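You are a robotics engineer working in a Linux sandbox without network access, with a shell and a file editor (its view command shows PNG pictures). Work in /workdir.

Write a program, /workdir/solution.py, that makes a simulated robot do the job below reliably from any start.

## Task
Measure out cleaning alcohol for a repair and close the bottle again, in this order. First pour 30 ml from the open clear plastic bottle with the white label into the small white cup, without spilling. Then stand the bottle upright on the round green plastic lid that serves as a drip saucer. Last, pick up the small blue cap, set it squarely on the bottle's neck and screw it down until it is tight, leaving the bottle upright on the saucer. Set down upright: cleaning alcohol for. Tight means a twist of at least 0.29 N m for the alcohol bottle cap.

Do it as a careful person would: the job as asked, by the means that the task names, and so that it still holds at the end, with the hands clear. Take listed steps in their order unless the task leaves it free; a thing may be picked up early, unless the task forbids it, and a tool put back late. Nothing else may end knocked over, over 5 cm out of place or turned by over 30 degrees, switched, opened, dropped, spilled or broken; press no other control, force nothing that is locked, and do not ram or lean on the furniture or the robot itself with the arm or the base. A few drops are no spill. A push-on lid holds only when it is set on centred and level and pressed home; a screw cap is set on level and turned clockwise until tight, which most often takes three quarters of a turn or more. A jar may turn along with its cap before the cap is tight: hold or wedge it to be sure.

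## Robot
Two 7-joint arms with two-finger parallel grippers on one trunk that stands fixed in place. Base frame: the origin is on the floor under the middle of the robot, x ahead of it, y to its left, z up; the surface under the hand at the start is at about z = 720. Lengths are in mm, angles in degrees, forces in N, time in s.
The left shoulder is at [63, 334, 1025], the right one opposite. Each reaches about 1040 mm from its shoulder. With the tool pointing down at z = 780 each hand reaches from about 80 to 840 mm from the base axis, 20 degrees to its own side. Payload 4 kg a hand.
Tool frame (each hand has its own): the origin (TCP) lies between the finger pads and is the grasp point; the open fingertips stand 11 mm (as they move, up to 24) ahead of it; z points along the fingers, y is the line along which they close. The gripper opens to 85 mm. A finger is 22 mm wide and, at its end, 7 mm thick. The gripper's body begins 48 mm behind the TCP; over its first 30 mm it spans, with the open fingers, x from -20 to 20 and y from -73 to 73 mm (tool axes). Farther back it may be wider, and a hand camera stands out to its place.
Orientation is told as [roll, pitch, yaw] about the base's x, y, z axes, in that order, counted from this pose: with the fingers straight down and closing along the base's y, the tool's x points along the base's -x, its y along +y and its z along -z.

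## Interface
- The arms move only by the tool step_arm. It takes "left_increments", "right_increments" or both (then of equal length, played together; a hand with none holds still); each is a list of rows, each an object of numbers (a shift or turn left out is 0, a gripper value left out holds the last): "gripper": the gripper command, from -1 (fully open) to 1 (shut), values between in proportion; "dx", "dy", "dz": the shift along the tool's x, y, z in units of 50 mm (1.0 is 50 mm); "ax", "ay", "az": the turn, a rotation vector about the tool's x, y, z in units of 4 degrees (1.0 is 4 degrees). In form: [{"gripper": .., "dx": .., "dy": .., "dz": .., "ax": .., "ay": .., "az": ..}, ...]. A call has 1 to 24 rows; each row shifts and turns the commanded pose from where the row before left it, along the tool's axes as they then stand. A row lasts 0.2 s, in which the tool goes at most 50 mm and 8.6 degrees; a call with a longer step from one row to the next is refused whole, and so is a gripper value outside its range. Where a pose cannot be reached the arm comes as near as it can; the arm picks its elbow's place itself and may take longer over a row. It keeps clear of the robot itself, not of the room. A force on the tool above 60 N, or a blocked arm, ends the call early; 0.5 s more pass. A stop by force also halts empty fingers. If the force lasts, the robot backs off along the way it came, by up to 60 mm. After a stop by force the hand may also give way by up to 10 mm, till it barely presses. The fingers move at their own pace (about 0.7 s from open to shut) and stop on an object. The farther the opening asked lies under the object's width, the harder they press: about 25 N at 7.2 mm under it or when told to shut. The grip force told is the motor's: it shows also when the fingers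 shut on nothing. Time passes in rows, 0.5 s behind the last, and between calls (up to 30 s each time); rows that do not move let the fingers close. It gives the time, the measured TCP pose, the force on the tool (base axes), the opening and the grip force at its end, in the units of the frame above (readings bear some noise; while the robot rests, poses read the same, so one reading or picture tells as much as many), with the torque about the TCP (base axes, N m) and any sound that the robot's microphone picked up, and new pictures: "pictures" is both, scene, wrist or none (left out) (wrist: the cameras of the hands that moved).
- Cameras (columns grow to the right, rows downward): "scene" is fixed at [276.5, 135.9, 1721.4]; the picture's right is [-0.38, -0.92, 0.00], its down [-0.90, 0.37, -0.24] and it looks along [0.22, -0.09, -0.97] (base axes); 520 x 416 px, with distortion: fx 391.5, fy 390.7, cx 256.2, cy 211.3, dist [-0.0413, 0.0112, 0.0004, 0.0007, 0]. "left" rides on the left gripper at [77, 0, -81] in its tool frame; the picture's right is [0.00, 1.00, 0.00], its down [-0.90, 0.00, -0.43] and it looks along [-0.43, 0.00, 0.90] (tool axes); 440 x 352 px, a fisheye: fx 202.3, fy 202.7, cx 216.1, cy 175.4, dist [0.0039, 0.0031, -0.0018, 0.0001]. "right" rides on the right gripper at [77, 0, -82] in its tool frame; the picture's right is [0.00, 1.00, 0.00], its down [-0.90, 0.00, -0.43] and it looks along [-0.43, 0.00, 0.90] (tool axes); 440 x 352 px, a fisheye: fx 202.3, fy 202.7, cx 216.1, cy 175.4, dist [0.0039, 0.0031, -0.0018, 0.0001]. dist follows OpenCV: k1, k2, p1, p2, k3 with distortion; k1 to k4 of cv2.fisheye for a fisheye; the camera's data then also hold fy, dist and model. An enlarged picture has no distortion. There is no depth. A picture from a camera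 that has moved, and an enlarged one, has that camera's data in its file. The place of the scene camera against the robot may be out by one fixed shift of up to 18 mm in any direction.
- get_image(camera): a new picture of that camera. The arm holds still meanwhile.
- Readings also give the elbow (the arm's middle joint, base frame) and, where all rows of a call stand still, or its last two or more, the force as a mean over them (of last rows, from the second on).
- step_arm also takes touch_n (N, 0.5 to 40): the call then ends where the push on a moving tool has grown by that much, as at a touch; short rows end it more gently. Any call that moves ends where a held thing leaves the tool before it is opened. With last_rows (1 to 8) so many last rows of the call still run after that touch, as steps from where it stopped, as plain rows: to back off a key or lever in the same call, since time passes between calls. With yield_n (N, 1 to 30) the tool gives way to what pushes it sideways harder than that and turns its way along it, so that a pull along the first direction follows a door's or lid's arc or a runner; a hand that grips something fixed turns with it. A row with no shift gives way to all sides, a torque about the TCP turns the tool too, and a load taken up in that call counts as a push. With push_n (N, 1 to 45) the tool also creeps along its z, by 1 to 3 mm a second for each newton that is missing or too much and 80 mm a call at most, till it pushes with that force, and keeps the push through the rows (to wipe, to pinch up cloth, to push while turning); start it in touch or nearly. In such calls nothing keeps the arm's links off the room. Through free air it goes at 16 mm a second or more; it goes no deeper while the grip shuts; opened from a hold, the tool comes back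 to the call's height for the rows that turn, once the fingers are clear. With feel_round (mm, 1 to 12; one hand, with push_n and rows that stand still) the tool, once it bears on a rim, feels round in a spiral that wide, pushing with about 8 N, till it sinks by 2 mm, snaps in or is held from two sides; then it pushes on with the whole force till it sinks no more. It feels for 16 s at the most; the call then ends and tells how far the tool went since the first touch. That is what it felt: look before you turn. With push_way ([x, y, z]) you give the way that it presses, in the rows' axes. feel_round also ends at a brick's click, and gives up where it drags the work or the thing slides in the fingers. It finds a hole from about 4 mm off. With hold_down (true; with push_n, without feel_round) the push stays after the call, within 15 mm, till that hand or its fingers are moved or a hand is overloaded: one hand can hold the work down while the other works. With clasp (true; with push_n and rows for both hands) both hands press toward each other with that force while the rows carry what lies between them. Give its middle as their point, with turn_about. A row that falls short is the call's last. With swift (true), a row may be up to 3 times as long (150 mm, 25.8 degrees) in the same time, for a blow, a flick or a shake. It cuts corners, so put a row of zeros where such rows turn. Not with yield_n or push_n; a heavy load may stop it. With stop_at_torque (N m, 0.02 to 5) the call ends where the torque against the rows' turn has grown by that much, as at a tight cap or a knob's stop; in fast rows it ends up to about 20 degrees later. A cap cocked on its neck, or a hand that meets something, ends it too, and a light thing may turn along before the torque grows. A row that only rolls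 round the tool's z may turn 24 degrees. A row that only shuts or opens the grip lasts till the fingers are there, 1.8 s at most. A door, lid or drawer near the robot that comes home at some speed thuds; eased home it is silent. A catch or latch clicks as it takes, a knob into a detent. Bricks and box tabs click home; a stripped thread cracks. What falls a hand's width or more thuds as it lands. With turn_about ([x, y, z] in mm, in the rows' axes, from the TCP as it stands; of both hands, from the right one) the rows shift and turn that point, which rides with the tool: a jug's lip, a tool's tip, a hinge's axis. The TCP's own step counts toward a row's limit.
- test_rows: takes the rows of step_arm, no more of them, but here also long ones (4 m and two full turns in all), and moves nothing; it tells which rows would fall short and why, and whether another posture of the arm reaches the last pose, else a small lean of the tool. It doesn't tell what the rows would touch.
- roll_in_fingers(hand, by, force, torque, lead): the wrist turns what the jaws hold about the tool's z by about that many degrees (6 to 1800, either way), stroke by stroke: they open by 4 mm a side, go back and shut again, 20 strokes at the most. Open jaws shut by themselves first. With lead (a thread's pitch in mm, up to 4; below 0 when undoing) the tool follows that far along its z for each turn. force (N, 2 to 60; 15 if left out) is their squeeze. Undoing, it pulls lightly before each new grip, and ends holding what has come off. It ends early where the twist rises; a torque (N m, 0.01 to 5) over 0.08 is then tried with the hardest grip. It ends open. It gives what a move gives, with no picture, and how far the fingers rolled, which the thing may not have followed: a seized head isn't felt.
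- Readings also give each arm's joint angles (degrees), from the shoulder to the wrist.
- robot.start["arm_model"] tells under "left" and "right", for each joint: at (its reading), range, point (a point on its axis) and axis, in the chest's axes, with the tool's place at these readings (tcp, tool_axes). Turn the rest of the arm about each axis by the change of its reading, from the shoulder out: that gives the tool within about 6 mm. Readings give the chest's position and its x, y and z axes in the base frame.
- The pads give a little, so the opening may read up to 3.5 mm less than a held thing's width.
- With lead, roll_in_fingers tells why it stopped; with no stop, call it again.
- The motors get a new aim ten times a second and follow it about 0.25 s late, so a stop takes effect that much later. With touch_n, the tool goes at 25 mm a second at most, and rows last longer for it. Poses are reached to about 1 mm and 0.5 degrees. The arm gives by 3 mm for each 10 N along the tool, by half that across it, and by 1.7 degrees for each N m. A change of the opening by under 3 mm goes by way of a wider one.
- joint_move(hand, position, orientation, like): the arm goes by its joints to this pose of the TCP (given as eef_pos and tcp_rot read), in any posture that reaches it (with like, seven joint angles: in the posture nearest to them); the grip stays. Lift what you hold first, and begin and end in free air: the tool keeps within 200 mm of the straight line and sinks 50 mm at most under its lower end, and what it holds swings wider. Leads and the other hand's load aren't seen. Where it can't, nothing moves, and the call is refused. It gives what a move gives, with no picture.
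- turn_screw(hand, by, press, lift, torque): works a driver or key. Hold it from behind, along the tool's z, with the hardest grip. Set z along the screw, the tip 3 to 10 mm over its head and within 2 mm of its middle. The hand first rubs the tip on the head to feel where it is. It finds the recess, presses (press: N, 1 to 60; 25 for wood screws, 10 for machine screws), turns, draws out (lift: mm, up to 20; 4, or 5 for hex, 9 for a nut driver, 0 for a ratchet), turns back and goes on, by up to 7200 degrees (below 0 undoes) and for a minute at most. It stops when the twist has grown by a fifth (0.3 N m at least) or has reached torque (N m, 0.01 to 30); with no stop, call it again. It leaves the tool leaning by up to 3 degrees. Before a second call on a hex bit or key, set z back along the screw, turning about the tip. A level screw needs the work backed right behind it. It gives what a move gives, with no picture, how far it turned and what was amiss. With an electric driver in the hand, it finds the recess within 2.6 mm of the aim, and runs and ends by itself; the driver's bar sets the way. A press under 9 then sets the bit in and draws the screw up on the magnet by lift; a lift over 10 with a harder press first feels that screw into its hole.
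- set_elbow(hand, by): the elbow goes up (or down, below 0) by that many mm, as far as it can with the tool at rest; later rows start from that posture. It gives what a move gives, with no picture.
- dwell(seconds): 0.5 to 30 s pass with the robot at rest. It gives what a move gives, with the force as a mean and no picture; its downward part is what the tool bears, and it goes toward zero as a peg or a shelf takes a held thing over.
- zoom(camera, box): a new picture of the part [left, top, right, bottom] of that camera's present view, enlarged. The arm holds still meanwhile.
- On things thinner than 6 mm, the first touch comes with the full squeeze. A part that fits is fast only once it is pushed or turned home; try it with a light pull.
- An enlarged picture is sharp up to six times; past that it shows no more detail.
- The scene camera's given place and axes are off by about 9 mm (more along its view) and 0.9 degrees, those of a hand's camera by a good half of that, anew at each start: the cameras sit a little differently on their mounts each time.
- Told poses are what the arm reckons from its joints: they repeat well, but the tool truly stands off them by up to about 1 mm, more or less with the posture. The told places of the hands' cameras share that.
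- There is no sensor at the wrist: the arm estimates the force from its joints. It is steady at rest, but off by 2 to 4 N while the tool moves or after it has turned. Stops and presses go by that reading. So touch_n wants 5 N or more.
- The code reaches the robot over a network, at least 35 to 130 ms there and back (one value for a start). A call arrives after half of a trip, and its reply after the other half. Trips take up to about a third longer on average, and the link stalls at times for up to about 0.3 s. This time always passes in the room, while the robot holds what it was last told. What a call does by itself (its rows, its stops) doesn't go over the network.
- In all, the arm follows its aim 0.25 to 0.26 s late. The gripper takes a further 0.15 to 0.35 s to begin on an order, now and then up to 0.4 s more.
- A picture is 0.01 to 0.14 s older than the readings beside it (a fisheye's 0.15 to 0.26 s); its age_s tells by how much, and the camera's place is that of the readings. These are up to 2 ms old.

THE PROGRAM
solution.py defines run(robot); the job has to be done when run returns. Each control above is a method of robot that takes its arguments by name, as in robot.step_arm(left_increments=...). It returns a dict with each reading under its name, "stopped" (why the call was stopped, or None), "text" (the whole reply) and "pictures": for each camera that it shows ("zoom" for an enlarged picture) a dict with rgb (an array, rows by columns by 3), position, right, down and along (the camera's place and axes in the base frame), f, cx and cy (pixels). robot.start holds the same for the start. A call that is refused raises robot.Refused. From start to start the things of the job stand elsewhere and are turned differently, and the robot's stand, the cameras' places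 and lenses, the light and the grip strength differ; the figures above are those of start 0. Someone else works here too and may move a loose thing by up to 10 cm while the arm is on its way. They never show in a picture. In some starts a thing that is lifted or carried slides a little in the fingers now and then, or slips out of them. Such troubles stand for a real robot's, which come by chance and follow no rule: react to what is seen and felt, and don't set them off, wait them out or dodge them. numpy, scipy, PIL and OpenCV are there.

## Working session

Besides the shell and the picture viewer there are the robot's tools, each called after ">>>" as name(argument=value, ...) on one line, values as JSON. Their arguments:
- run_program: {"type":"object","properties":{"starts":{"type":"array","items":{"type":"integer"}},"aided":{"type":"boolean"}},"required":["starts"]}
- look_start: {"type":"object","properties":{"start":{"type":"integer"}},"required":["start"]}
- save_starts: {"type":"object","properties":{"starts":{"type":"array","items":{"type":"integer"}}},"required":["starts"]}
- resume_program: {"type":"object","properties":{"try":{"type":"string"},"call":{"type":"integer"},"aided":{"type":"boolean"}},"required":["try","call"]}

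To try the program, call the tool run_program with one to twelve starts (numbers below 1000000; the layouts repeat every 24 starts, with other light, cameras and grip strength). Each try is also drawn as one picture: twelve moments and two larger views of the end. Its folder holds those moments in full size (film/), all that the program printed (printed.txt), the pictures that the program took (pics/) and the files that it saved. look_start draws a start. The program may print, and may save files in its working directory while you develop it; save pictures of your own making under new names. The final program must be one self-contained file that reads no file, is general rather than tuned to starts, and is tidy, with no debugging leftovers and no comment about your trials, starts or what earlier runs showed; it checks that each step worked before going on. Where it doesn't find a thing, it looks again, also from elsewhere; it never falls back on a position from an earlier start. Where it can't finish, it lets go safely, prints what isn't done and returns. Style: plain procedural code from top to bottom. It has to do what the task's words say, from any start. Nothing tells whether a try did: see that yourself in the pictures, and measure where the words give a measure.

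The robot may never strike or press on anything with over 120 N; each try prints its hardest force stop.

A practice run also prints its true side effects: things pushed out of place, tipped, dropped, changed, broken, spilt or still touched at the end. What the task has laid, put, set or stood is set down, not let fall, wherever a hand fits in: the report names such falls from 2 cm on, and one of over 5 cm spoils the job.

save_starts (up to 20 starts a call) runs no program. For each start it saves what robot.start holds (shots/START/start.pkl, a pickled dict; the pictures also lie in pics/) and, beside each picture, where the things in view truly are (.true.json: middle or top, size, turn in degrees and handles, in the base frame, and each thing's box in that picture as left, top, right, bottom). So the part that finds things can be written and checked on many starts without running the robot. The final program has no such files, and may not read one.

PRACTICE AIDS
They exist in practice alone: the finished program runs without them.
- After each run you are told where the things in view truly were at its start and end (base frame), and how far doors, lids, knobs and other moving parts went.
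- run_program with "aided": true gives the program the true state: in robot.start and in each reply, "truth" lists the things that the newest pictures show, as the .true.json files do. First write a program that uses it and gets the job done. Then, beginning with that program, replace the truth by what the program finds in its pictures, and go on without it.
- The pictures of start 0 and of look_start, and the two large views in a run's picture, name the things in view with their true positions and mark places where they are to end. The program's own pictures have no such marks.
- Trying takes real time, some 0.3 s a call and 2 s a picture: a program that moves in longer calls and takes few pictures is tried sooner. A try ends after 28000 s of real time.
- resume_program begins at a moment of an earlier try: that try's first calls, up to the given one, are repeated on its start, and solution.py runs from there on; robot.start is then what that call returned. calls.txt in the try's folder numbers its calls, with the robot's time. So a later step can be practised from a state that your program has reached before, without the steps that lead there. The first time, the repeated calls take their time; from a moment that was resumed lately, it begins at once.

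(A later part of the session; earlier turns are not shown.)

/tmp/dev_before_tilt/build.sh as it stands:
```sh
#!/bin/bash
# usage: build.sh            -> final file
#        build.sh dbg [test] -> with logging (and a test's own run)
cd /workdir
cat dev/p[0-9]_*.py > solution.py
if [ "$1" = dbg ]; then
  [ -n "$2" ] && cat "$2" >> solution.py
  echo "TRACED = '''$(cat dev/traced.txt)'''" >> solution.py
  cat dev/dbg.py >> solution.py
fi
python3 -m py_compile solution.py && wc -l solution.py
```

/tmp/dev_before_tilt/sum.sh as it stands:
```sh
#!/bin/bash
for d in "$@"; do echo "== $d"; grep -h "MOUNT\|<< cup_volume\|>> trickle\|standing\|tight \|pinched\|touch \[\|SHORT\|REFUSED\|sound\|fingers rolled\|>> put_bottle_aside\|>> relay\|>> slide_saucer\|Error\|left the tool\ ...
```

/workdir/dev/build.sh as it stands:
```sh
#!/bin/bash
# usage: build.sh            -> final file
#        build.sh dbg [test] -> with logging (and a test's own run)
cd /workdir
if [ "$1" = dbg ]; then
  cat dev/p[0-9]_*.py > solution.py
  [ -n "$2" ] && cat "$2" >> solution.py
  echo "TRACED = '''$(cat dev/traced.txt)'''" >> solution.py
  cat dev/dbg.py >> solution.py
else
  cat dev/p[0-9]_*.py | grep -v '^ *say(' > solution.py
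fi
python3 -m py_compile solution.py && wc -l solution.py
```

```bash
cd /workdir; dev/build.sh; sed -n 1,520p solution.py
```

```text
1537 solution.py
"""Pour 30 ml of alcohol into the cup, stand the bottle on the saucer and screw its cap tight."""
from functools import partial
from heapq import heappop, heappush
from itertools import islice, product

import cv2
import numpy as np
from numpy.linalg import norm
from scipy.ndimage import gaussian_filter1d, map_coordinates
from scipy.optimize import least_squares
from scipy.spatial.transform import Rotation

UP = np.array([0.0, 0.0, 1.0])
FINGERS_DOWN = np.diag([-1.0, 1.0, -1.0])
TABLE = 720.0
TABLE_MIDDLE = np.array([680.0, 60.0, TABLE])
TABLE_REACH = (440, 440)
TRAVEL_HEIGHT = TABLE + 230
FULL_OPENING = 85.0
TRUNK_CORNER = np.array([205.0, 420.0, 900.0])
SIDE_LIMITS = (-640.0, 760.0)
# Balls in the tool frame (x, y, z, radius) that cover a finger, open and shut, and the rest of the
# hand from its camera's line of sight to the wrist.
OPEN_FINGER = np.array([(0, 47, 0, 13), (0, 55, -42, 19), (0, 50, -80, 19)], float)
SHUT_FINGER = np.array([(0, 5, 15, 13), (0, 22, -28, 19), (0, 42, -72, 19)], float)
HAND_BALLS = np.array([
    (42, 0, -28, 14), (0, 0, -70, 24), (80, 0, -104, 22), (-42, 0, -106, 22), (0, 0, -135, 40),
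    (58, 25, -157, 24), (58, -25, -157, 24), (0, 0, -195, 40), (0, 0, -250, 44), (0, 0, -310, 52)], float)
# The outline of an open fingertip as its camera sees it, in the tool frame.
FINGERTIP = np.array([(10.2, 49, 9.1), (10.2, 42.6, 9.1), (6.5, 42.6, 11), (-6.5, 42.6, 11),
                      (-9.7, 42.6, 9.7), (-11, 42.6, 6.5), (-11, 42.6, -22)])
BOTTLE_BALLS = np.array([(-40, 0, 14, 27), (0, 0, 3, 25), (42, 0, -8, 14)], float)
SIZES = {"bottle": (25, 115), "cup": (30, 50), "saucer": (56, 9), "cap": (13.5, 3)}
# Round things: a profile of (radius, height), and rings that show all round or on the near side only.
SHAPES = {
    "bottle": {"profile": [(24.8, 0), (24.8, 79.3), (11.8, 99.5), (11.8, 114.5)],
               "rings": [(11.8, 114.5, True), (10.8, 114.5, True), (25.1, 64, True), (25.1, 18.2, False)]},
    "cup": {"profile": [(24, 0), (30, 50)], "rings": [(30, 50, True), (28, 50, True)]},
    "saucer": {"profile": [(55.7, 0), (55.7, 8.3)], "rings": []},
    "cap": {"profile": [(13.7, 0), (13.7, 2.2), (12.9, 3)], "rings": []}}
# A patch of each thing: its height and radius, and its blueness and greenness beside the table's.
PATCHES = {"bottle": (80, 21, (0.19, 0.105)), "cup": (50, 25, (0.16, 0.055)),
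           "saucer": (5, 50, (-0.06, 0.13)), "cap": (3, 11, (0.7, 0.33))}
LEAST_SCORES = {"bottle": 0.42, "cup": 0.42, "saucer": 0.5, "cap": 0.75}
# Poses from which the left hand looks over the table (x, y, z, heading, dip); mirrored for the right.
LOOKOUTS = [(420, 150, 1020, 0, 70), (520, 230, 950, -75, 50), (700, 120, 950, -10, 55), (520, 60, 950, 55, 70)]
# Searches for a thing in the fingers: the blur, the reach along the tool's axes, the step, and the swings.
WIDE_SEARCH = 3.0, (24, 1.5, 21), 1.5, range(-21, 22, 3)
CLOSE_SEARCH = 1.5, (1.8, 2.4, 1.8), 0.6, range(-2, 3)
MOUNT_PLAY = np.array([4, 4, 8, 0.5, 0.5, 0.5])
BOTTLE_WIDTH, MOUTH_HEIGHT, MOUTH_RADIUS = 49.0, 114.5, 11.0
CUP_INSIDE, CUP_FLOOR = ((0, 50), (22, 28)), 2.0
# Ways to a grip round the bottle, a roomy and a steep one: how far behind and above it the hand stops.
APPROACHES = [((105, 90), (55, 10), (0, 0)), ((36, 110), (33, 10), (0, 0))]
# Ways to carry the bottle: the height of its foot, and a detour towards the shoulder and to the side.
CARRY_WAYS = [(18, 0, 0), (18, 130, 0), (18, -150, 0), (18, 0, 130), (18, 0, -130), (18, 260, 0), (18, -300, 0),
              (42, 0, 0), (90, 0, 0), (90, -250, 0)]
# The lip's way in pouring: the bottle's tilt, and the lip's distance from the cup's axis and its height.
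LIP_WAY = np.array([(0, 100, 133), (25, 58, 134), (45, 24, 116), (65, 2, 91), (78, 0, 75), (95, 0, 64)], float)
DOSE = 30.0
# The tilt at which the bottle begins to run, and the ml that each further degree lets out.
FLOW_TILT, FLOW_PER_DEGREE = 80.2, 4.75
# Strokes that slide the saucer, from inside its rim or from behind: the opening, the fingertips' lead
# and lift, their first and last distance from the saucer's middle, and the dips of the hand.
PULL = {"opening": 14, "lead": 24, "lift": 1.5, "offsets": (25, 46), "dips": (55, 45, 36, 28)}
PUSH = {"opening": 85, "lead": 11, "lift": 3.0, "offsets": (55, 38), "dips": (35, 50, 29)}
CAPPING_REACH = 690.0
SAUCER_FLOOR, RIM_RADIUS = 3.0, 53.5
# The bottle stands a little off the saucer's middle, which leaves room for a finger inside the rim.
BOTTLE_STAND = np.array([-2.0, 6.0, SAUCER_FLOOR])
CAP_WIDTH, CAP_HEIGHT, PINCH_OPENING = 27.0, 13.8, 36.0
# The dip of the hand that brings the cap, and how far its fingertips then reach below the cap's top.
CAP_DIP, CAP_DEPTH = 40, 9.0
NECK_HEIGHT, CAPPED_HEIGHT = 25.0, 119.0
NECK = {"profile": [(18.3, 0), (11.8, 10), (11.8, 25)], "rings": [(11.8, 25, True), (10.6, 25, True)], "cut": 0}
CAP_SKIRT = {"profile": [(13.7, 0), (13.7, 8)], "rings": [], "cut": 8}
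LIFTED_CAP = {"profile": [(13.7, 0), (13.7, 13), (12.9, 13.8)], "rings": [(13.7, 13, False)]}
UPTURNED_CAP = {"profile": [(13.7, 0.5), (13.7, 14)], "rings": [(11.9, 14, True)]}
CAPPED_BOTTLE = {"profile": [(24.8, 0), (24.8, 79.3), (11.8, 99.5), (13.7, 105), (13.7, 118.5)],
                 "rings": [(25.1, 64, True), (25.1, 18.2, False)]}
TIGHT_TWISTS = (0.42, 0.37, 0.33)
ATTEMPTS = 12
state = {}
places = {}


# ---------------------------------------------------------------- readings and moves

def call(control, **arguments):
    """Run one control of the robot and keep its readings."""
    reply = getattr(state["robot"], control)(**arguments)
    if "left_eef_pos" in reply:
        state["now"] = reply
    return reply


def reading(hand, name):
    return state["now"][f"{hand}_{name}"]


def pose(hand):
    turn = Rotation.from_euler("xyz", reading(hand, "tcp_rot"), degrees=True)
    return np.array(reading(hand, "eef_pos"), float), turn.as_matrix() @ FINGERS_DOWN


def rotation(vector):
    """Matrix of a rotation vector in degrees."""
    return cv2.Rodrigues(np.radians(np.asarray(vector, float)))[0]


def turn_between(first, second):
    return Rotation.from_matrix(first.T @ second).as_rotvec(degrees=True)


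def unit(vector):
    return vector / norm(vector, axis=-1, keepdims=True)


def flat(vector):
    return vector * [1.0, 1.0, 0.0]


def towards(heading):
    return np.array([np.cos(np.radians(heading)), np.sin(np.radians(heading)), 0.0])


def heading_of(vector):
    return np.degrees(np.arctan2(vector[1], vector[0]))


def lean_of(axis):
    return np.degrees(np.arccos(np.clip(axis[2], -1, 1)))


def aim(heading, dip):
    """Tool axes with the fingers along a heading, dipped below level, the camera on top."""
    along = towards(heading) * np.cos(np.radians(dip)) - UP * np.sin(np.radians(dip))
    across = towards(heading - 90)
    return np.column_stack([np.cross(across, along), across, along])


def subdivide(poses, step, turn):
    """The way through some poses, in pieces of at most step mm and turn degrees."""
    way = [poses[0]]
    for (p0, axes0), (p1, axes1) in zip(poses, poses[1:]):
        spin = turn_between(axes0, axes1)
        count = int(np.ceil(max(norm(p1 - p0) / step, norm(spin) / turn, 1)))
        way += [(p0 + (p1 - p0) * i / count, axes0 @ rotation(spin * i / count))
                for i in range(1, count + 1)]
    return way


def rows_through(hand, poses, step, turn):
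    way = subdivide([pose(hand), *poses], step, turn)
    rows = []
    for (p0, axes0), (p1, axes1) in zip(way, way[1:]):
        values = np.r_[axes0.T @ (p1 - p0) / 50, turn_between(axes0, axes1) / 4]
        rows.append(dict(zip(("dx", "dy", "dz", "ax", "ay", "az"), values.tolist())))
    return rows


def rows_in_reach(hand, rows):
    return "fall short" not in call("test_rows", **{f"{hand}_increments": rows})["text"]


def in_reach(hand, poses):
    return rows_in_reach(hand, rows_through(hand, poses, 2000, 180))


def play(hand, rows, **options):
    return call("step_arm", **{f"{hand}_increments": rows}, **options)["stopped"]


def move(hand, *poses, step=30, turn=7):
    """Go through poses in straight lines; a stop on the way is an error."""
    rows = rows_through(hand, poses, step, turn)
    for first in range(0, len(rows), 24):
        if not rows_in_reach(hand, rows[first:first + 24]):
            raise RuntimeError(f"the {hand} arm cannot follow its way")
        stopped = play(hand, rows[first:first + 24])
        if stopped:
            raise RuntimeError(stopped)


def shift(hand, by, step=30):
    position, axes = pose(hand)
    move(hand, (position + by, axes), step=step)


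def move_exactly(hand, position, axes, step=10):
    for _ in range(4):
        move(hand, (position, axes), step=step, turn=3)
        if norm(pose(hand)[0] - position) < 0.8:
            break


def touch_down(hand, depth):
    """Sink slowly by at most depth; tell whether something was met."""
    position, axes = pose(hand)
    rows = rows_through(hand, [(position - UP * depth, axes)], max(1.0, depth / 23), 1)
    if not rows_in_reach(hand, rows):
        raise RuntimeError(f"the {hand} arm cannot sink any further")
    return play(hand, rows, touch_n=6) is not None


def press(hand, force, rows):
    play(hand, rows, push_n=force, push_way=(-UP @ pose(hand)[1]).tolist())


def gripper_value(opening):
    return 1 - 2 * opening / FULL_OPENING


def set_opening(hand, opening):
    play(hand, [{"gripper": gripper_value(opening)}, {}, {}])


def holds(hand, width):
    return reading(hand, "grasp_force") > 0.6 and abs(reading(hand, "opening") - width) < 4


# ---------------------------------------------------------------- choosing postures and ways

def shoulder(hand):
    points = np.array(state["robot"].start["arm_model"][hand]["point"])
    return np.r_[points[0, :2], points[1, 2]] + state["now"]["chest position"]


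def outward(hand, place):
    return heading_of(place - shoulder(hand))


def postures(hand, position, axes):
    """The two elbow-up sets of joint angles for a tool pose, and the elbow's place."""
    model = state["robot"].start["arm_model"][hand]
    joints = np.array([*model["point"][1::2], model["tcp"]])
    upper, fore, tool = norm(np.diff(joints, axis=0), axis=1)
    wrist = position - axes[:, 2] * tool - shoulder(hand)
    bend = np.arccos(np.clip((wrist @ wrist - upper ** 2 - fore ** 2) / (2 * upper * fore), -1, 1))
    slope = lean_of(unit(wrist)) - np.degrees(np.arctan2(fore * np.sin(bend), upper + fore * np.cos(bend)))
    heading, bend = heading_of(wrist), np.degrees(bend)
    rest = aim(heading, slope + bend - 90).T @ axes
    sense = -model["axis"][0][2]
    angles = [[-sense * heading, slope, 0, bend, sense * heading_of(-flip * rest[:, 2]),
               flip * lean_of(rest[2]), sense * heading_of(flip * rest[2] * [1, -1, 1])]
              for flip in (1, -1)]
    return np.array(angles), shoulder(hand) + aim(heading, slope - 90)[:, 2] * upper


def joint_way(solutions):
    """The joint angles along a way, from each of the two postures in which it may begin."""
    way = [solutions[0]]
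    for both in solutions[1:]:
        changes = (both - way[-1][:, None] + 180) % 360 - 180
        way.append(way[-1] + changes[[0, 1], norm(changes, axis=2).argmin(axis=1)])
    return np.array(way)


def joint_room(hand, angles):
    """Degrees between joint angles and the nearest of their limits."""
    low, high = np.array(state["robot"].start["arm_model"][hand]["range"]).T
    return np.minimum(angles - low, high - angles).min(axis=-1)


def posts(*names):
    """Known things as upright cylinders: place, radius and the height of the top."""
    return [(places[name], SIZES[name][0], places[name][2] + SIZES[name][1])
            for name in names if name in places]


def arm_balls(hand, position, axes, elbow):
    """Centres and radii of balls that cover a hand, the bottle if it is carried, and the forearm."""
    load = [BOTTLE_BALLS] if hand == "left" and state["grip"] else []
    finger = SHUT_FINGER + (OPEN_FINGER - SHUT_FINGER) * (1 if load else reading(hand, "opening") / FULL_OPENING)
    balls = np.vstack([*load, finger, finger * [1, -1, 1, 1], HAND_BALLS])
    centres = position + balls[:, :3] @ axes.T
    return np.vstack([centres, np.linspace(centres[-1], elbow, 5)]), np.r_[balls[:, 3], [50] * 5]


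def clearance(centres, radii, obstacles):
    """Smallest gap of some balls to the obstacles, the trunk and the sides of the table."""
    gaps = [norm(np.maximum(np.abs(centres) - TRUNK_CORNER, 0), axis=1),
            centres[:, 1] - SIDE_LIMITS[0], SIDE_LIMITS[1] - centres[:, 1]]
    for place, radius, top in obstacles:
        gaps.append(np.hypot(np.maximum(norm(flat(centres - place), axis=1) - radius, 0),
                             np.maximum(centres[:, 2] - top, 0)))
    return (np.array(gaps) - radii).min()


def rate(hand, poses, obstacles):
    """How easy a way is (1 with room to spare, 0 or less if barred) and the posture to begin it in."""
    way = subdivide(poses, 60, 25)
    solved = [postures(hand, *stop) for stop in way]
    angles = joint_way([both for both, _ in solved])
    first, room = angles[0], joint_room(hand, angles).min(axis=0)
    gaps = [clearance(*arm_balls(hand, *stop, elbow), obstacles) for stop, (_, elbow) in zip(way, solved)]
    least_room, least_gap = 5, 3
    if np.allclose(poses[0][0], pose(hand)[0]):
        best = np.argmin(norm(first - reading(hand, "joint angles"), axis=1))
        least_room, least_gap = min(least_room, joint_room(hand, first[best]) - 2), min(least_gap, gaps[0] - 2)
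    else:
        best = np.argmax(np.minimum(room, 30) - 0.01 * np.abs(first[:, [4, 6]]).max(axis=1))
    return min((room[best] - least_room) / 25, (min(gaps) - least_gap) / 30, 1), first[best]


def ranked(hand, options, obstacles):
    """Yield the options (cost, poses, ...) that are not barred, the best first; retries vary the order."""
    dice, waiting = np.random.default_rng(state["retry"]), []
    for cost, count, option in sorted((option[0] + dice.uniform(0, state["retry"] / 10), count, option)
                                      for count, option in enumerate(options)):
        while waiting and waiting[0][0] <= cost - 1:
            yield heappop(waiting)[2]
        ease = rate(hand, option[1], obstacles)[0]
        if ease > 0:
            heappush(waiting, (cost - ease, count, option))
    yield from (entry[2] for entry in sorted(waiting))


def best_of(hand, options, obstacles):
    return next(ranked(hand, options, obstacles), None)


def handiest(options, obstacles, purpose):
    """The hand that has the cheapest of some options free."""
    offers = {hand: best_of(hand, options(hand), obstacles) for hand in ("right", "left")}
    if not any(offers.values()):
        raise RuntimeError(f"there is no free way to {purpose}")
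    return min((hand for hand in offers if offers[hand]), key=lambda hand: offers[hand][0])


def aloft(position, axes):
    """The pose at travel height from which a hand comes down to the given one."""
    slant = max(lean_of(axes[:, 2]) - 155, 0)
    return flat(position) + UP * max(position[2], TRAVEL_HEIGHT), axes @ rotation([0, slant, 0])


def rise(hand):
    """Go up to travel height, drawing the hand in where the arm is too short for that."""
    position, axes = pose(hand)
    if position[2] < TRAVEL_HEIGHT - 15:
        goals = [aloft(position - towards(outward(hand, position)) * back, axes) for back in (0, 60, 120)]
        move(hand, next((goal for goal in goals if in_reach(hand, [goal])), goals[0]))


def swing(hand, poses):
    """Rise, then go by the joints to the first pose of a way, in a posture that suits all of it."""
    rise(hand)
    for stops in ([poses], [[rest_pose(hand)], poses]):
        try:
            for way in stops:
                position, axes = way[0]
                angles = Rotation.from_matrix(axes @ FINGERS_DOWN).as_euler("xyz", degrees=True)
                reply = call("joint_move", hand=hand, position=position.tolist(),
                             orientation=angles.tolist(), like=rate(hand, way, [])[1].tolist())
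                if reply["stopped"]:
                    raise RuntimeError(reply["stopped"])
            return
        except state["robot"].Refused:
            continue
    move(hand, poses[0])


def rest_pose(hand):
    return flat(shoulder(hand)) * [1, 1.3, 0] + [400, 0, 1020], aim(0, 65)


def park(hand):
    if norm(pose(hand)[0] - rest_pose(hand)[0]) > 20:
        swing(hand, [rest_pose(hand)])


# ---------------------------------------------------------------- pictures and outlines

def project(picture, points):
    """Pixels of points in the base frame."""
    offset = points - picture["position"]
    x, y, z = (offset @ picture[axis] for axis in ("right", "down", "along"))
    off_axis = np.hypot(x, y) + 1e-9
    if picture.get("model") == "fisheye":
        radius, terms = np.arctan2(off_axis, z), picture["dist"]
    else:
        radius, terms = off_axis / np.maximum(z, 1), picture.get("dist", [])[:2]
    scale = radius * (1 + sum(k * radius ** (2 * i + 2) for i, k in enumerate(terms))) / off_axis
    return np.stack([picture["f"] * x * scale + picture["cx"],
                     picture.get("fy", picture["f"]) * y * scale + picture["cy"]], axis=-1)


def inside(picture, pixels, margin=3):
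    return ((pixels > margin) & (pixels < np.array(picture["rgb"].shape[1::-1]) - 1 - margin)).all(axis=-1)


def sample(image, pixels):
    """Interpolated values of an image with several channels."""
    where = pixels.reshape(-1, 2).T[::-1]
    values = [map_coordinates(image[..., i], where, order=1, mode="nearest") for i in range(image.shape[2])]
    return np.stack(values, axis=-1).reshape(*pixels.shape[:-1], image.shape[2])


def tones(picture, blur=1.0):
    """Brightness, blueness and greenness on a log scale, so that shadows leave the last two alone."""
    smooth = cv2.GaussianBlur(picture["rgb"].astype(np.float32), (0, 0), blur)
    red, green, blue = np.moveaxis(np.log(smooth + 10), 2, 0)
    return np.dstack([(red + green + blue) / 6, blue - (red + green) / 2, green - red])


def ring(radius, height, angles):
    return np.column_stack([radius * np.cos(angles), radius * np.sin(angles), np.full(len(angles), height)])


def outline(shape, eye):
    """Points and directions of the edges that a thing shows to an eye in its own frame."""
    if "edges" in shape:
        return shape["edges"]
    corners = np.array(shape["profile"], float)
    sides = np.diff(corners, axis=0)
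    normals = np.array([(0, -1), *(sides[:, ::-1] * [1, -1]), (0, 1)])
    away, bearing = np.hypot(*eye[:2]), np.arctan2(eye[1], eye[0])
    angles = np.linspace(-np.pi, np.pi, 60, endpoint=False)
    arcs, points, directions = [], [], []
    for (radius, height), below, above in zip(corners, normals, normals[1:]):
        to_eye = np.column_stack([away * np.cos(angles) - radius, np.full(60, eye[2] - height)])
        if below[0] * above[1] > below[1] * above[0]:
            arcs.append((radius, height, angles[(to_eye @ below) * (to_eye @ above) < 0]))
    arcs = [arc for arc in arcs if (*arc[:2], True) not in shape["rings"] and arc[1] != shape.get("cut")]
    arcs += [(radius, height, angles[whole | (away * np.cos(angles) > radius)])
             for radius, height, whole in shape["rings"]]
    for radius, height, seen in arcs:
        points.append(ring(radius, height, seen + bearing))
        directions.append(ring(1, 0, seen + bearing + np.pi / 2))
    for corner, side in zip(corners, sides):
        grazing = (corner[0] + side[0] / side[1] * (eye[2] - corner[1])) / (away + 1e-9)
        count = int(norm(side) / np.clip(corners[-1].prod() / 180, 0.8, 4))
        if abs(grazing) < 1 and count:
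            for spoke in ring(1, 0, bearing + np.arccos(grazing) * np.array([1, -1])):
                plane = np.array([spoke, UP])
                points.append((corner + np.outer(np.arange(0.5, count) / count, side)) @ plane)
                directions.append(np.tile(unit(side) @ plane, (count, 1)))
    return np.vstack(points), np.vstack(directions)


def across_edges(picture, points, directions):
    """Pixels of edge points and the edges' normals in the picture."""
    pixels = project(picture, points)
    along = unit(project(picture, points + 0.1 * directions) - pixels)
    return pixels, along[..., ::-1] * [1, -1]


def edge_field(picture, blur):
    """For each pixel, how clearly there is an edge, as a vector of twice its normal's angle."""
    down, right = np.gradient(tones(picture, blur) * (blur + 1), axis=(0, 1))
    total = (right ** 2 + down ** 2).sum(axis=2) + 0.03 ** 2
    return np.dstack([(right ** 2 - down ** 2).sum(axis=2) / total, 2 * (right * down).sum(axis=2) / total])


def agreement(picture, field, points, directions):
    """How well the picture's edges run along an outline, 1 at best."""
    pixels, normals = across_edges(picture, points, directions)
    doubled = np.stack([normals[..., 0] ** 2 - normals[..., 1] ** 2, 2 * normals.prod(axis=-1)], axis=-1)
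    return ((sample(field, pixels) * doubled).sum(axis=-1) * inside(picture, pixels)).mean(axis=-1)


def nearest_edges(image, pixels, normals, reach):
    """The clearest edge near each pixel, along its normal, and a weight for it."""
    steps = np.arange(-reach - 0.25, reach + 0.3, 0.25)
    lines = pixels[:, None] + steps[:, None] * normals[:, None]
    along = (normals[:, ::-1] * [1, -1])[:, None]
    values = np.mean([sample(image, lines + aside * along) for aside in (-2, 0, 2)], axis=0)
    slope = norm(values[:, 2:] - values[:, :-2], axis=2) * 2
    peak = (slope >= np.roll(slope, 1, 1)) & (slope >= np.roll(slope, -1, 1))
    peak[:, [0, -1]] = False
    strength = peak * slope / (slope + 0.02) * np.exp(-(steps[1:-1] / reach) ** 2)
    return pixels + steps[1:-1][strength.argmax(axis=1), None] * normals, strength.max(axis=1)


def fit(picture, shape, place, axes=np.eye(3), rise=0.2, lean=0.01):
    """Snap an outline to the picture's edges, with so much play in height (mm) and lean (degrees)."""
    image = tones(picture)
    play_room = np.array([20, 20, rise, lean, lean])
    change = np.zeros(5)

    def stand(values):
        return place + values[:3], rotation([*values[3:], 0]) @ axes

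    def misfit(values):
        foot, frame = stand(values)
        gaps = ((project(picture, foot + points @ frame.T) - edges) * normals).sum(axis=1)
        return np.r_[np.arcsinh(gaps * 2) / np.hypot(1, gaps / 2) ** 0.5 * weights, 3 * values / play_room]

    for reach in (6, 4, 3, 2):
        foot, frame = stand(change)
        points, directions = outline(shape, (picture["position"] - foot) @ frame)
        pixels, normals = across_edges(picture, foot + points @ frame.T, directions @ frame.T)
        edges, weights = nearest_edges(image, pixels, normals, reach)
        weights *= inside(picture, pixels)
        change = least_squares(misfit, change).x
    foot, frame = stand(change)
    points = points @ frame.T
    score = agreement(picture, edge_field(picture, 1.0), foot + points, directions @ frame.T)
    return {"place": foot, "axes": frame, "score": score, "picture": picture,
            "edges": (points, edges, normals, weights)}


def best_match(picture, field, shape, guesses, axes=np.eye(3)):
    """Score and place of the guess at which an outline agrees best with the picture."""
    points, directions = outline(shape, (picture["position"] - guesses.mean(axis=0)) @ axes)
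    every = len(points) // 60 + 1
    scores = agreement(picture, field, guesses[:, None] + points[::every] @ axes.T, directions[::every] @ axes.T)
    return scores.max(), guesses[scores.argmax()], axes


def grid(middle, reach, step):
    """Points around a middle, as far out along x, y and z as given."""
    lines = [np.arange(-round(extent / step), round(extent / step) + 1) * step for extent in reach]
    return middle + np.stack(np.meshgrid(*lines, indexing="ij"), axis=-1).reshape(-1, 3)


def locate(picture, shape, guess, reach, rise, lean=0.01):
    """Find an upright thing within reach (x, y, z) of a guess, with a further play of rise in height."""
    blur = max(2.5, 0.7 * picture["f"] / norm(guess - picture["position"]))
    guess = best_match(picture, edge_field(picture, blur), shape, grid(guess, reach, 1.5))[1]
```

```bash
cd /workdir; cat dev/sum.sh; dev/sum.sh runs/044_start* | cut -c1-260 | head -120
```

```text
#!/bin/bash
for d in "$@"; do echo "== $d"; grep -h "<< cup_volume\|>> trickle\|standing\|tight \|pinched\|\] rim\|pressed\|seen\|aside \|touch \[\|SHORT\|REFUSED\|sound\|fingers rolled\|>> put_bottle_aside\|>> relay\|>> slide_saucer\|Error\|left the tool" $d/log.txt | sed 's/^\[\([0-9]*\) [0-9]*s\]/\1/; s/<< cup_volume/v/; s/^[0-9]* v / /' | sed -E 's/([0-9]\.[0-9]{2})[0-9]+/\1/g' | cut -c1-${W:-60} | tr '\n' '|'; echo; done
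== runs/044_start48
49 REFUSED joint_move it found no way there; nothing moved|72 >> slide_saucer|87 touch [ 0.2  0.2 -0.4]| 0.0|138 >> trickle -38.56 -80 86.62 0.0| 0.0| 0.0| 0.0| 0.0| 0.0| 2.35| 8.4| 14.27| 23.92| 26.19| 28.03|249 touch [ 0.3 -0.4 -0. ]|250 pinched [ 0.6 -0.8  
== runs/044_start49
67 >> slide_saucer|82 touch [0.3 0.8 0.2]| 0.0|137 >> trickle -7.92 -80 86.62 0.0| 0.0| 0.0| 0.0| 0.0| 0.0| 0.0| 5.95| 14.27| 22.57| 25.28| 29.88|250 touch [-0.1 -0.7 -0.2]|251 pinched [ 1.  -1.3  0.3] 27.2 1.9|259 rim [-0.6 -0.1 -5.4]|260 pressed [  1.5   1.1
== runs/044_start50
65 >> slide_saucer|100 touch [ 1.6 -1.1  1.4]| 0.0|155 >> trickle -59.00 -80 86.62 0.0| 0.0| 0.0| 0.0| 0.0| 0.0| 0.0| 8.81| 14.27| 25.73| 27.11| 27.11|208 >> trickle -59.00 -80 87.04 27.10| 27.11| 27.11| 27.11| 27.11| 27.56| 27.56| 27.56| 27.11| 30.35| 32.7|31
== runs/044_start51
 0.0|113 >> trickle -77.28 80 86.62 0.0| 0.0| 0.0| 0.0| 0.0| 0.0| 0.0| 3.94| 14.69| 21.23| 24.37| 24.37| 25.73| 31.75|226 touch [ 1.  -0.3  1.3]|227 pinched [ 2.2 -0.5  1.6] 27.7 7.5|239 rim [ 0.4  0.3 -4.3]|240 pressed [  1.9   1.4 -10.7] 28.1 19.1|256 seen [
== runs/044_start52
72 >> slide_saucer|87 touch [0.6 0.8 1.6]| 0.0|156 >> trickle -50.72 -80 86.62 0.0| 0.0| 0.0| 0.0| 0.0| 0.0| 0.0| 9.23| 15.98| 21.23| 23.92| 25.28| 27.56| 28.95|273 touch [-0.1 -0.6  1. ]|274 pinched [ 0.4 -0.7  1.5] 27.7 3.3|282 rim [ 0.5  0.3 -4.1]|283 press
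== runs/044_start53
82 >> slide_saucer|99 touch [ 0.3 -0.7  0.2]| 0.0|158 >> trickle -46.20 -80 86.62 0.0| 0.0| 0.0| 0.0| 0.0| 0.0| 0.0| 3.94| 17.28| 23.47| 26.19| 28.49|269 touch [-0.9  0.3 -0.2]|270 pinched [0.  2.5 0.2] 26.9 2.4|282 rim [ 0.  -0.  -5.3]|283 pressed [  1.8   1.
== runs/044_start54
60 >> slide_saucer|75 touch [ 0.5  0.2 -1.3]| 0.0|136 >> trickle -31.76 -80 86.62 0.0| 0.0| 0.0| 0.0| 0.0| 0.0| 0.0| 7.17| 17.28| 23.02| 27.11| 30.81|247 touch [ 0.4 -1.1 -0. ]|248 pinched [ 1.5 -0.8  0.5] 27.7 2.1|256 rim [-0.4  0.3 -4.9]|257 pressed [  2.1  
== runs/044_start55
 0.0|112 >> trickle -90.51 80 86.62 0.0| 0.0| 0.0| 0.0| 0.0| 0.0| 0.39| 6.36| 16.41| 23.02| 24.82| 27.11| 33.64|231 touch [-0.2 -0.5 -0.8]|232 pinched [-0.2 -0.7 -0.4] 27.7 6.8|240 rim [-0.6  0.  -5.6]|241 pressed [  1.2   1.2 -11.3] 28.1 18.4|257 seen [-2.1  
== runs/044_start56
77 >> slide_saucer|92 touch [ 0.2 -0.2 -0.3]|110 >> slide_saucer|125 touch [ 0.8 -1.   1.1]|141 >> slide_saucer|156 touch [ 0.4 -0.5  1.2]| 0.0|211 >> trickle -50.68 80 86.62 0.0| 0.0| 0.0| 0.0| 0.0| 0.0| 0.0| 7.58| 14.27| 22.12| 24.82| 24.82| 26.19| 32.22|328
== runs/044_start57
64 >> slide_saucer|79 touch [ 1.2 -0.1 -0.3]| 0.0|134 >> trickle -30.50 -80 86.62 0.0| 0.0| 0.0| 0.0| 0.0| 0.0| 0.0| 11.31| 17.72| 23.02| 27.11| 31.28|247 touch [-0.3 -0.3 -0.3]|248 pinched [-1.8  1.1  0.3] 26.2 4.3|269 touch [-0.1 -0.6 -0.3]|270 stopped: step
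== runs/044_start58
72 >> slide_saucer|87 touch [0.4 0.4 0. ]| 0.0|144 >> trickle -54.14 80 86.62 0.0| 0.0| 0.0| 0.0| 0.0| 0.0| 0.0| 4.34| 14.69| 20.35| 24.37| 25.73| 30.81|261 touch [ 0.1  0.1 -0. ]|262 pinched [0.3 0.4 0.4] 27.7 6.0|272 rim [ 0.8  0.6 -4.7]|273 stopped: step_ar
== runs/044_start59
21 REFUSED joint_move it found no way there; nothing moved|71 >> slide_saucer|88 touch [ 1.3 -0.2 -0.6]| 0.0|141 >> trickle 64.88 80 86.62 0.0| 0.0| 0.0| 0.0| 0.0| 0.0| 1.17| 6.77| 15.12| 22.12| 25.28| 30.81|254 touch [-1.1 -0.  -0.1]|255 pinched [-0.8 -0.   0
```

```bash
cd /workdir; sed -n 520,1000p solution.py
```

```text
    guess = best_match(picture, edge_field(picture, blur), shape, grid(guess, reach, 1.5))[1]
    farther = np.linspace(-2 * rise, 2 * rise, 9)[:, None, None] * unit(guess - picture["position"])
    guesses = (grid(guess, (3, 3, 0), 0.6) + farther).reshape(-1, 3)
    guess = best_match(picture, edge_field(picture, blur / 2), shape, guesses)[1]
    fits = [fit(picture, shape, guess + UP * higher, rise=2 * rise, lean=lean)
            for higher in (-1.4, -0.7, 0, 0.7, 1.4)]
    return max(fits, key=lambda found: found["score"])


def locate_in_fingers(picture, shape, foot, frame, tool, searches):
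    """Find a held thing that may have slid over the pads and swung about the line between them."""
    top = shape["profile"][-1][1]
    for blur, reach, step, swings in searches:
        field = edge_field(picture, blur)
        tops = foot + frame[:, 2] * top + grid(np.zeros(3), reach, step) @ tool.T
        frames = [rotation(tool[:, 1] * angle) @ frame for angle in swings]
        _, foot, frame = max((best_match(picture, field, shape, tops - axes[:, 2] * top, axes) for axes in frames),
                             key=lambda match: match[0])
    return fit(picture, shape, foot, frame, rise=20, lean=5)


# ---------------------------------------------------------------- finding the things

def camera_axes(picture):
    return np.column_stack([picture[axis] for axis in ("right", "down", "along")])


def posed(picture, position, axes):
    return dict(picture, position=position, right=axes[:, 0], down=axes[:, 1], along=axes[:, 2])


def trued(picture, mount):
    """A picture with its camera's told pose put right by a shift and a turn in the camera's axes."""
    position, axes = picture.setdefault("told", (picture["position"], camera_axes(picture)))
    return posed(picture, position + axes @ mount[:3], axes @ rotation(mount[3:]))


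def wide_view(camera):
    picture = trued(call("get_image", camera=camera)["pictures"][camera], state["mounts"][camera])
    state["views"][camera] = picture, None if camera == "scene" else pose(camera)
    return picture


def present_view(camera):
    """The camera as it now stands, without taking a picture."""
    picture, then = state["views"][camera]
    if then is None:
        return picture
    position, axes = pose(camera)
    turn = axes @ then[1].T
    return posed(picture, position + turn @ (picture["position"] - then[0]), turn @ camera_axes(picture))


def close_up(camera, foot, radius, height, margin=10, axes=np.eye(3)):
    """An enlarged picture of a cylinder, or None where its middle is out of view."""
    view = present_view(camera)
    centre = foot + axes[:, 2] * height / 2
    if not inside(view, project(view, centre), 12) or unit(centre - view["position"]) @ view["along"] < 0.55:
        return None
    rims = np.vstack([ring(radius + margin, level, np.linspace(0, 2 * np.pi, 16))
                      for level in (-margin / 2, height + margin / 2)])
    rays = (foot + rims @ axes.T - view["position"]) @ camera_axes(view)
    slopes = rays / rays[:, 2:]
    middle = (slopes.max(axis=0) + slopes.min(axis=0)) / 2
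    half = np.maximum(np.ptp(slopes, axis=0) / 2, 36 / view["f"] * (middle @ middle))
    corners = middle + half * [(-1, -1, 0), (-1, 1, 0), (1, -1, 0), (1, 1, 0)]
    pixels = project(view, view["position"] + 100 * corners @ camera_axes(view).T)
    box = np.clip(np.sort(pixels, axis=0)[1:3], 0, view["rgb"].shape[1::-1])
    reply = call("zoom", camera=camera, box=box.round().astype(int).ravel().tolist())
    return trued(reply["pictures"]["zoom"], state["mounts"][camera])


def tint_match(picture, name):
    """For each pixel, how much its tint is that of a thing, and that of what it may stand on."""
    image = tones(picture)
    pixels = project(picture, grid(TABLE_MIDDLE, (*TABLE_REACH, 0), 10))
    table = sample(image, pixels[inside(picture, pixels)])
    image -= np.median(table[table[:, 0] > np.percentile(table[:, 0], 90) - 0.3], axis=0)
    tints = np.array([PATCHES[name][2], (0, 0), (0, 0) if name == "saucer" else PATCHES["saucer"][2]])
    gaps = (image[:, :, None, 1:] - tints) / (0.35 * np.abs(tints) + [0.06, 0.025])
    match = np.exp(-(gaps ** 2).sum(axis=3) / 2) * (image[..., :1] > (-1.1 if name == "cap" else -0.75))
    return np.dstack([match[..., 0], match[..., 1:].max(axis=2)])


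def candidates(picture, name, middle, reach):
    """Places around a middle where a patch of a thing's size and tint stands out, the best first."""
    height, radius, _ = PATCHES[name]
    spots = grid(middle, (*(np.array(reach) + 2 * radius), 0), 4)
    pixels = project(picture, spots + UP * height)
    charts = sample(tint_match(picture, name), pixels).T * inside(picture, pixels, 0)
    thing, table = charts.reshape(2, len(np.unique(spots[:, 0])), -1)
    away = np.hypot(*np.mgrid[-25:26, -25:26]) * 4
    core, around = (mask / mask.sum() for mask in (away < radius, np.abs(away - SIZES[name][0] - 16) < 8))
    chart = cv2.filter2D(thing, -1, core - around) * cv2.filter2D(table, -1, around)
    peaks = (chart == cv2.dilate(chart, np.ones((21, 21)))) & (chart > 0.08)
    order = np.argsort(-chart[peaks])
    return [spot for spot in spots[peaks.ravel()][order] if (np.abs(spot - middle)[:2] <= reach).all()]


def wears_cap(bottle):
    """Whether a bottle that was found is much bluer at its mouth than at its shoulder."""
    spots = bottle["place"] + np.array([ring(9, height, np.arange(0, 6.3, 0.3)) for height in (113, 80)])
    mouth, shoulder = sample(tones(bottle["picture"]), project(bottle["picture"], spots))[..., 1]
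    return np.percentile(mouth, 25) - np.median(shoulder) > 0.27


def examine(camera, name, guess, reach):
    """Enlarge a guessed place; if the thing's outline fits there, note where and how it stands."""
    picture = close_up(camera, guess, SIZES[name][0] + reach / 2, SIZES[name][1])
    if not picture:
        return None
    fitted = partial(locate, picture, guess=guess, reach=(reach, reach, 0), rise=state["doubts"][camera])
    found, form = fitted(SHAPES[name]), {}
    if name == "bottle":
        form = {"capped": wears_cap(found)}
        found = fitted(CAPPED_BOTTLE) if form["capped"] else found
    if name == "cap":
        upturned = fitted(UPTURNED_CAP)
        lead = np.subtract(*(one["score"] - abs(one["place"][2] - guess[2]) / 70 for one in (upturned, found)))
        form = {"upturned": lead > 0} if abs(lead) > 0.04 else {}
        found = upturned if lead > 0.04 else found
    if found["score"] < LEAST_SCORES[name]:
        return None
    raised = name != "saucer" and "saucer" in places and norm(flat(found["place"] - places["saucer"])) < 45
    places[name] = flat(found["place"]) + UP * (TABLE + SAUCER_FLOOR * raised)
    state.update(form)
    return found


def search(camera, name, middle, reach, picture=None):
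    """Examine the likeliest places of a thing, other than where another one is known to stand."""
    others = [place for other, place in places.items() if {other, name} == {"bottle", "cup"}]
    spots = [spot for spot in candidates(picture or wide_view(camera), name, middle, reach)
             if all(norm(spot - place) > 40 for place in others)]
    for spot in spots[:3]:
        found = examine(camera, name, spot, 21)
        if found:
            return found
    return None


def sight(camera, name):
    """See a thing where it last stood, or else near by."""
    return (examine(camera, name, places[name], 6 + 2 * state["doubts"][camera])
            or search(camera, name, places[name], (140, 140)))


def see_fingertips(hand, picture):
    position, axes = pose(hand)
    corners = np.array([FINGERTIP, FINGERTIP * [1, -1, 1]]) @ axes.T
    points = np.linspace(corners[:, :-1], corners[:, 1:], 7)
    edges = points[1:-1].reshape(-1, 3), unit(points[2:] - points[:-2]).reshape(-1, 3)
    return dict(locate(picture, {"edges": edges}, position, (24, 24, 24), 2), known=position)


def sighting_error(found, place, mount):
    """How far a sighting misses a place with the camera so mounted, in units of its uncertainty."""
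    points, told = found["edges"][0], found["picture"]
    camera, middle = trued(told, mount), points.mean(axis=0)
    ray = camera_axes(camera) @ camera_axes(told).T @ (found["place"] + middle - told["position"])
    gap = camera["position"] + ray - middle - place
    depth_weight = 0.7 * np.ptp(points, axis=0).max() / norm(ray)
    return (gap - (1 - depth_weight) * unit(ray) * (gap @ unit(ray))) * 500 / norm(ray)


def true_up(hand, tips, sightings):
    """Work out how a hand's camera sits on its mount, from the fingertips and the things' sightings."""
    if sum(map(len, sightings.values())) < 5 or tips["score"] < 0.6:
        raise RuntimeError(f"the {hand} camera shows too little")

    def misfit(values):
        errors = [sighting_error(found, [*spot, TABLE], values[:6])
                  for series, spot in zip(sightings.values(), values[6:].reshape(-1, 2)) for found in series]
        return np.concatenate([values[:6] / MOUNT_PLAY, sighting_error(tips, tips["known"], values[:6]), *errors])

    offset = (tips["known"] - tips["place"]) @ camera_axes(tips["picture"])
    values = np.concatenate([state["mounts"][hand] + [*offset, 0, 0, 0], *(places[name][:2] for name in sightings)])
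    for loss in ("soft_l1", "cauchy"):
        values = least_squares(misfit, values, loss=loss, f_scale=3).x
    state["mounts"][hand], state["doubts"][hand] = values[:6], 1.5
    for name, spot in zip(sightings, values[6:].reshape(-1, 2)):
        if norm(spot - places[name][:2]) < 25:
            places[name] = np.array([*spot, TABLE])


def lookouts(hand):
    side = np.sign(shoulder(hand)[1])
    return [(np.array([x, y * side, z]), aim(heading * side, dip)) for x, y, z, heading, dip in LOOKOUTS]


def look_out(hand, lookout):
    swing(hand, [lookout])
    call("dwell", seconds=0.5)


def survey(hand):
    """Look over the table from several sides, find the things and true up the camera on them."""
    sightings, pictures, tips = {name: [] for name in SHAPES}, [], []
    for lookout in lookouts(hand):
        look_out(hand, lookout)
        pictures.append(wide_view(hand))
        tips.append(see_fingertips(hand, pictures[-1]))
        for name in SHAPES:
            found = (name in places and examine(hand, name, places[name], 30)
                     or search(hand, name, TABLE_MIDDLE, TABLE_REACH, pictures[-1]))
            sightings[name] += [found] if found else []
    park(hand)
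    true_up(hand, max(tips, key=lambda found: found["score"]),
            {name: series for name, series in sightings.items() if len(series) > 1})
    return [trued(picture, state["mounts"][hand]) for picture in pictures]


def unseen(camera, names):
    """Those of some things that a camera shows neither at their places nor elsewhere on the table."""
    return [name for name in names if not (name == "cap" and state["capped"]
                                           or name in places and examine(camera, name, places[name], 15)
                                           or search(camera, name, TABLE_MIDDLE, TABLE_REACH))]


def find_again(*names):
    """Search the whole table from the lookouts of both hands, and last with the scene camera."""
    for hand in ("left", "right"):
        for lookout in lookouts(hand):
            if names:
                look_out(hand, lookout)
                names = unseen(hand, names)
        park(hand)
    for name in unseen("scene", names):
        raise RuntimeError(f"the {name} is nowhere to be seen")


def chart_room(pictures):
    """Chart how far each spot of the table is from its edge and from things that are not of the job."""
    spots = grid(TABLE_MIDDLE, (*TABLE_REACH, 0), 4)
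    votes, weights = np.full((2, len(spots)), 1e-20)
    for picture in pictures:
        shade = np.uint8(tones(picture, 0.6)[..., 0] * 90)
        specks = cv2.dilate(cv2.absdiff(shade, cv2.medianBlur(shade, 9)), np.ones((3, 3)))
        table = cv2.blur(tint_match(picture, "saucer")[..., 1], (15, 15))
        pixels = project(picture, spots)
        speck, on_table = sample(np.dstack([specks, table]), pixels).T
        weight = inside(picture, pixels) * (on_table > 0.5) / norm(spots - picture["position"], axis=1) ** 4
        votes, weights = votes + weight * (speck > 4.5), weights + weight
    for place, radius, top in posts(*places):
        gap = norm(spots - place, axis=1) - radius
        votes[(gap < 25) | (gap < 40 + (top - TABLE) / 2) & (weights > 1e-19)] = 0
    free = np.uint8(votes < 0.6 * weights).reshape(len(np.unique(spots[:, 0])), -1)
    state["room"] = 4 * cv2.distanceTransform(free, cv2.DIST_L2, 5).T[..., None]


def room_at(spots, *names):
    """The free radius around spots of the table, with the named things in the way too."""
    room = sample(state["room"], ((spots - TABLE_MIDDLE)[..., :2] + TABLE_REACH) / 4)[..., 0]
    for place, radius, _ in posts(*names):
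        room = np.minimum(room, norm(flat(spots - place), axis=-1) - radius)
    return room


def settle(hand, name):
    """Look at a thing until it is twice seen at the same place, or twice not seen."""
    last = sight(hand, name)
    for _ in range(8):
        call("dwell", seconds=0.5)
        found = sight(hand, name)
        if not (found or last) or found and last and norm(flat(found["place"] - last["place"])) < 1.2:
            return found
        last = found
    return None


def set_out(hand, options, obstacles, name):
    """Go to the beginning of the best way that the arm can follow from there, and return that way."""
    for _, way in islice(ranked(hand, options, obstacles), 6):
        swing(hand, way)
        if in_reach(hand, way[1:]):
            return way
    raise RuntimeError(f"the {hand} arm has no free way to the {name}")


def come_near(hand, name, options, obstacles, looks):
    """Follow the best way to a thing through its first stops, looking at each; return the rest of it."""
    for _ in range(5):
        planned = places[name]
        way = set_out(hand, options(hand), obstacles(), name)
        for count, (position, axes) in enumerate(way[1:looks + 1], 1):
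            move(hand, (position + places[name] - planned, axes), step=20)
            found = settle(hand, name)
            if not found or norm(places[name] - planned) > 10:
                move(hand, *way[:count][::-1])
                break
        else:
            return [(position + places[name] - planned, axes) for position, axes in way[looks:]]
        if not found:
            break
    raise RuntimeError(f"the {name} could not be seen from near by")


# ---------------------------------------------------------------- sliding the saucer into reach and back

def next_stops(goals, others):
    """The ends of the first legs of the saucer's best routes, of one or two legs, to any of some goals."""
    if not len(goals):
        raise RuntimeError("there is no room for the saucer within reach")
    start, radius = places["saucer"], SIZES["saucer"][0]
    stops = np.vstack([goals, grid((start + goals.mean(axis=0)) / 2, (200, 200, 0), 50)])
    stops = stops[norm(stops - start, axis=1) > 10, None]
    room = np.minimum(*(room_at(np.linspace(ends, stops, 21)[1:], *others).min(axis=0) for ends in (start, goals)))
    rest = norm(goals - stops, axis=2)
    costs = norm(stops - start, axis=2) + rest + 150 * (rest > 0) + 15 * np.maximum(radius + 25 - room, 0)
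    costs = np.where(room > radius, costs, np.inf).min(axis=1)
    return [stops[i, 0] for i in np.argsort(costs)[:24:4] if np.isfinite(costs[i])]


def sliding_options(stroke, goals, others, hand):
    start = places["saucer"]
    for rank, stop in enumerate(next_stops(goals, others)):
        travel = unit(stop - start)
        for turn in range(-70, 71, 10):
            heading = outward(hand, (start + stop) / 2) + turn
            side = travel if stroke is PULL else -towards(heading)
            slant = 1 - abs(towards(heading) @ travel) if stroke is PULL else 12 * (1 + side @ travel)
            for extra, dip in enumerate(stroke["dips"] if slant <= 1 else ()):
                axes = aim(heading, dip)
                first, last = (place + side * offset - axes @ [-11, 0, stroke["lead"]]
                               for place, offset in zip((start, stop), stroke["offsets"]))
                away = UP * 80 - towards(heading) * 50
                way = [(position, axes) for position in
                       (first + away, first + UP * 20, first + UP * 3, last + UP * 3, last + away)]
                yield rank / 8 + abs(turn) / 300 + (slant + extra) / 3, [aloft(*way[0]), *way]


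def slide_saucer(stroke, goals, others):
    """Slide the saucer with the fingertips, by one leg of its route to one of some goals."""
    options, obstacles = partial(sliding_options, stroke, goals, others), partial(posts, *others)
    hand = handiest(options, obstacles(), "slide the saucer")
    set_opening(hand, stroke["opening"])
    _, first, last, away = (position for position, _ in come_near(hand, "saucer", options, obstacles, 2))
    if stroke is PULL and capping_reach(places["saucer"]) < CAPPING_REACH:
        clear_hands()
        return
    if state["home"] is None:
        state["home"] = places["saucer"]
    if not touch_down(hand, 27) or abs(pose(hand)[0][2] - first[2] + 2) > 5:
        raise RuntimeError("the fingertips did not come down at the saucer")
    position, axes = pose(hand)
    position += UP * stroke["lift"]
    travel = unit(last - first)
    move(hand, (position, axes), (position + travel * 25, axes), step=3)
    places["saucer"] = places["saucer"] + last - first - travel * np.ptp(stroke["offsets"])
    move(hand, (position + last - first, axes), step=6)
    shift(hand, UP * 20 - travel * 12, step=6)
    move(hand, (away, axes), step=15)
    set_opening(hand, FULL_OPENING)
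    if not settle(hand, "saucer"):
        raise RuntimeError("the saucer is not where it was slid to")
    park(hand)


def capping_reach(spots):
    return norm(flat(spots - shoulder("right")), axis=-1)


def fetch_saucer():
    """Pull the saucer to where the right hand can stand upright over it, unless it lies there."""
    others = ("bottle", "cup", "cap")
    for _ in range(8):
        if capping_reach(places["saucer"]) < CAPPING_REACH:
            return
        spots = grid(TABLE_MIDDLE, (220, 300, 0), 20)
        roomy = (room_at(spots, *others) > 85) & (room_at(spots, "cup", "cap") > 105)
        slide_saucer(PULL, spots[roomy & (capping_reach(spots) < CAPPING_REACH - 20)], others)
    raise RuntimeError("the saucer did not come within reach")


def return_saucer():
    """Push the saucer, with the closed bottle on it, back to where it lay."""
    for _ in range(8):
        if state["home"] is None or norm(places["saucer"] - state["home"]) < 14:
            return
        spots = grid(state["home"], (7, 7, 0), 7)
        merits = np.minimum(room_at(spots, "cup"), 65) - 0.1 * norm(spots - state["home"], axis=1)
        riding = on_saucer()
        slide_saucer(PUSH, spots[[merits.argmax()]], ["cup"] if riding else ["cup", "bottle"])
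        if riding:
            places["bottle"] = places["saucer"] + BOTTLE_STAND
    raise RuntimeError("the saucer did not get back to its place")


# ---------------------------------------------------------------- taking and carrying the bottle

def grasp_ways(turn, dip, height, behind):
    """Costs and stops of the ways to a grip round the standing bottle."""
    heading = outward("left", places["bottle"]) + turn
    for extra, approach in enumerate(APPROACHES):
        stops = [(places["bottle"] - towards(heading) * (behind + back) + UP * (height + up), aim(heading, dip))
                 for back, up in approach]
        yield abs(turn) / 200 + extra / 2, [aloft(*stops[0]), *stops]


def lifting_options(hand):
    onward = flat(TABLE_MIDDLE) + UP * TRAVEL_HEIGHT, aim(outward(hand, TABLE_MIDDLE), 15)
    for turn in range(-110, 111, 10):
        for extra, height in enumerate((50, 62)):
            for cost, way in grasp_ways(turn, 15, height, 3):
                yield cost + extra, [*way, way[1], onward]


def close_on_bottle(options):
    move_exactly("left", *come_near("left", "bottle", options, partial(posts, "cup"), 3)[0])
    set_opening("left", 57)
    set_opening("left", 0)
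    if not holds("left", BOTTLE_WIDTH):
        let_go_of_bottle()
        raise RuntimeError("the fingers did not close on the bottle")


def let_go_of_bottle():
    set_opening("left", 57)
    set_opening("left", FULL_OPENING)
    state["grip"] = None
    position, axes = pose("left")
    back = -unit(flat(axes[:, 2]))
    ways = [[(position + back * 6 + UP * 45, axes), (position + back * far + UP * 90, axes)] for far in (70, 30)]
    move("left", *ways[0 if rate("left", [pose("left"), *ways[0]], [])[0] > 0 else 1], step=12)


def note_grip(foot, axis):
    """Keep the bottle's pose in the tool frame, where the pads hold it midway between them."""
    position, axes = pose("left")
    foot, axis = np.array([foot - position, axis]) @ axes * [1, 0, 1]
    across = np.array([0.0, -1.0, 0.0])
    state["grip"] = foot, np.column_stack([np.cross(across, unit(axis)), across, unit(axis)])


def held_bottle():
    """The held bottle's foot and axes; their x lies along the hand's heading."""
    position, axes = pose("left")
    return position + axes @ state["grip"][0], axes @ state["grip"][1]


def hand_for(foot, frame):
    axes = frame @ state["grip"][1].T
    return foot - axes @ state["grip"][0], axes


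def upright_at(foot):
    """The hand's pose with the bottle upright on a given foot, at the present heading."""
    return hand_for(foot, rotation(UP * heading_of(held_bottle()[1][:, 0])))


def see_held_bottle():
    """Measure anew how the bottle sits in the fingers."""
    foot, frame = held_bottle()
    picture = holds("left", BOTTLE_WIDTH) and close_up("left", foot, *SIZES["bottle"], axes=frame)
    shape, fits = CAPPED_BOTTLE if state["capped"] else SHAPES["bottle"], []
    for searches, least_score in (([CLOSE_SEARCH], 0.5), ([WIDE_SEARCH, CLOSE_SEARCH], 0.38)) if picture else ():
        fits.append(locate_in_fingers(picture, shape, foot, frame, pose("left")[1], searches))
        found = max(fits, key=lambda one: one["score"])
        if found["score"] > least_score:
            note_grip(found["place"], found["axes"][:, 2])
            return
    raise RuntimeError("the bottle is not seen in the fingers")


def well_held(slack=8):
    """Whether the bottle still sits about where the fingers took it, give or take some mm and degrees."""
    foot, frame = state["grip"]
    ahead, _, height = -foot @ frame
    return max(abs(ahead + 3), abs(height - 50), abs(lean_of(frame[:, 2]) - 105)) < slack


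def take_bottle():
    """Have the bottle in a good grip, setting it down first if it has slid."""
    if state["grip"] and not well_held():
        put_bottle_aside()
    if not state["grip"]:
        close_on_bottle(lifting_options)
        note_grip(places["bottle"], UP)
        see_held_bottle()
```

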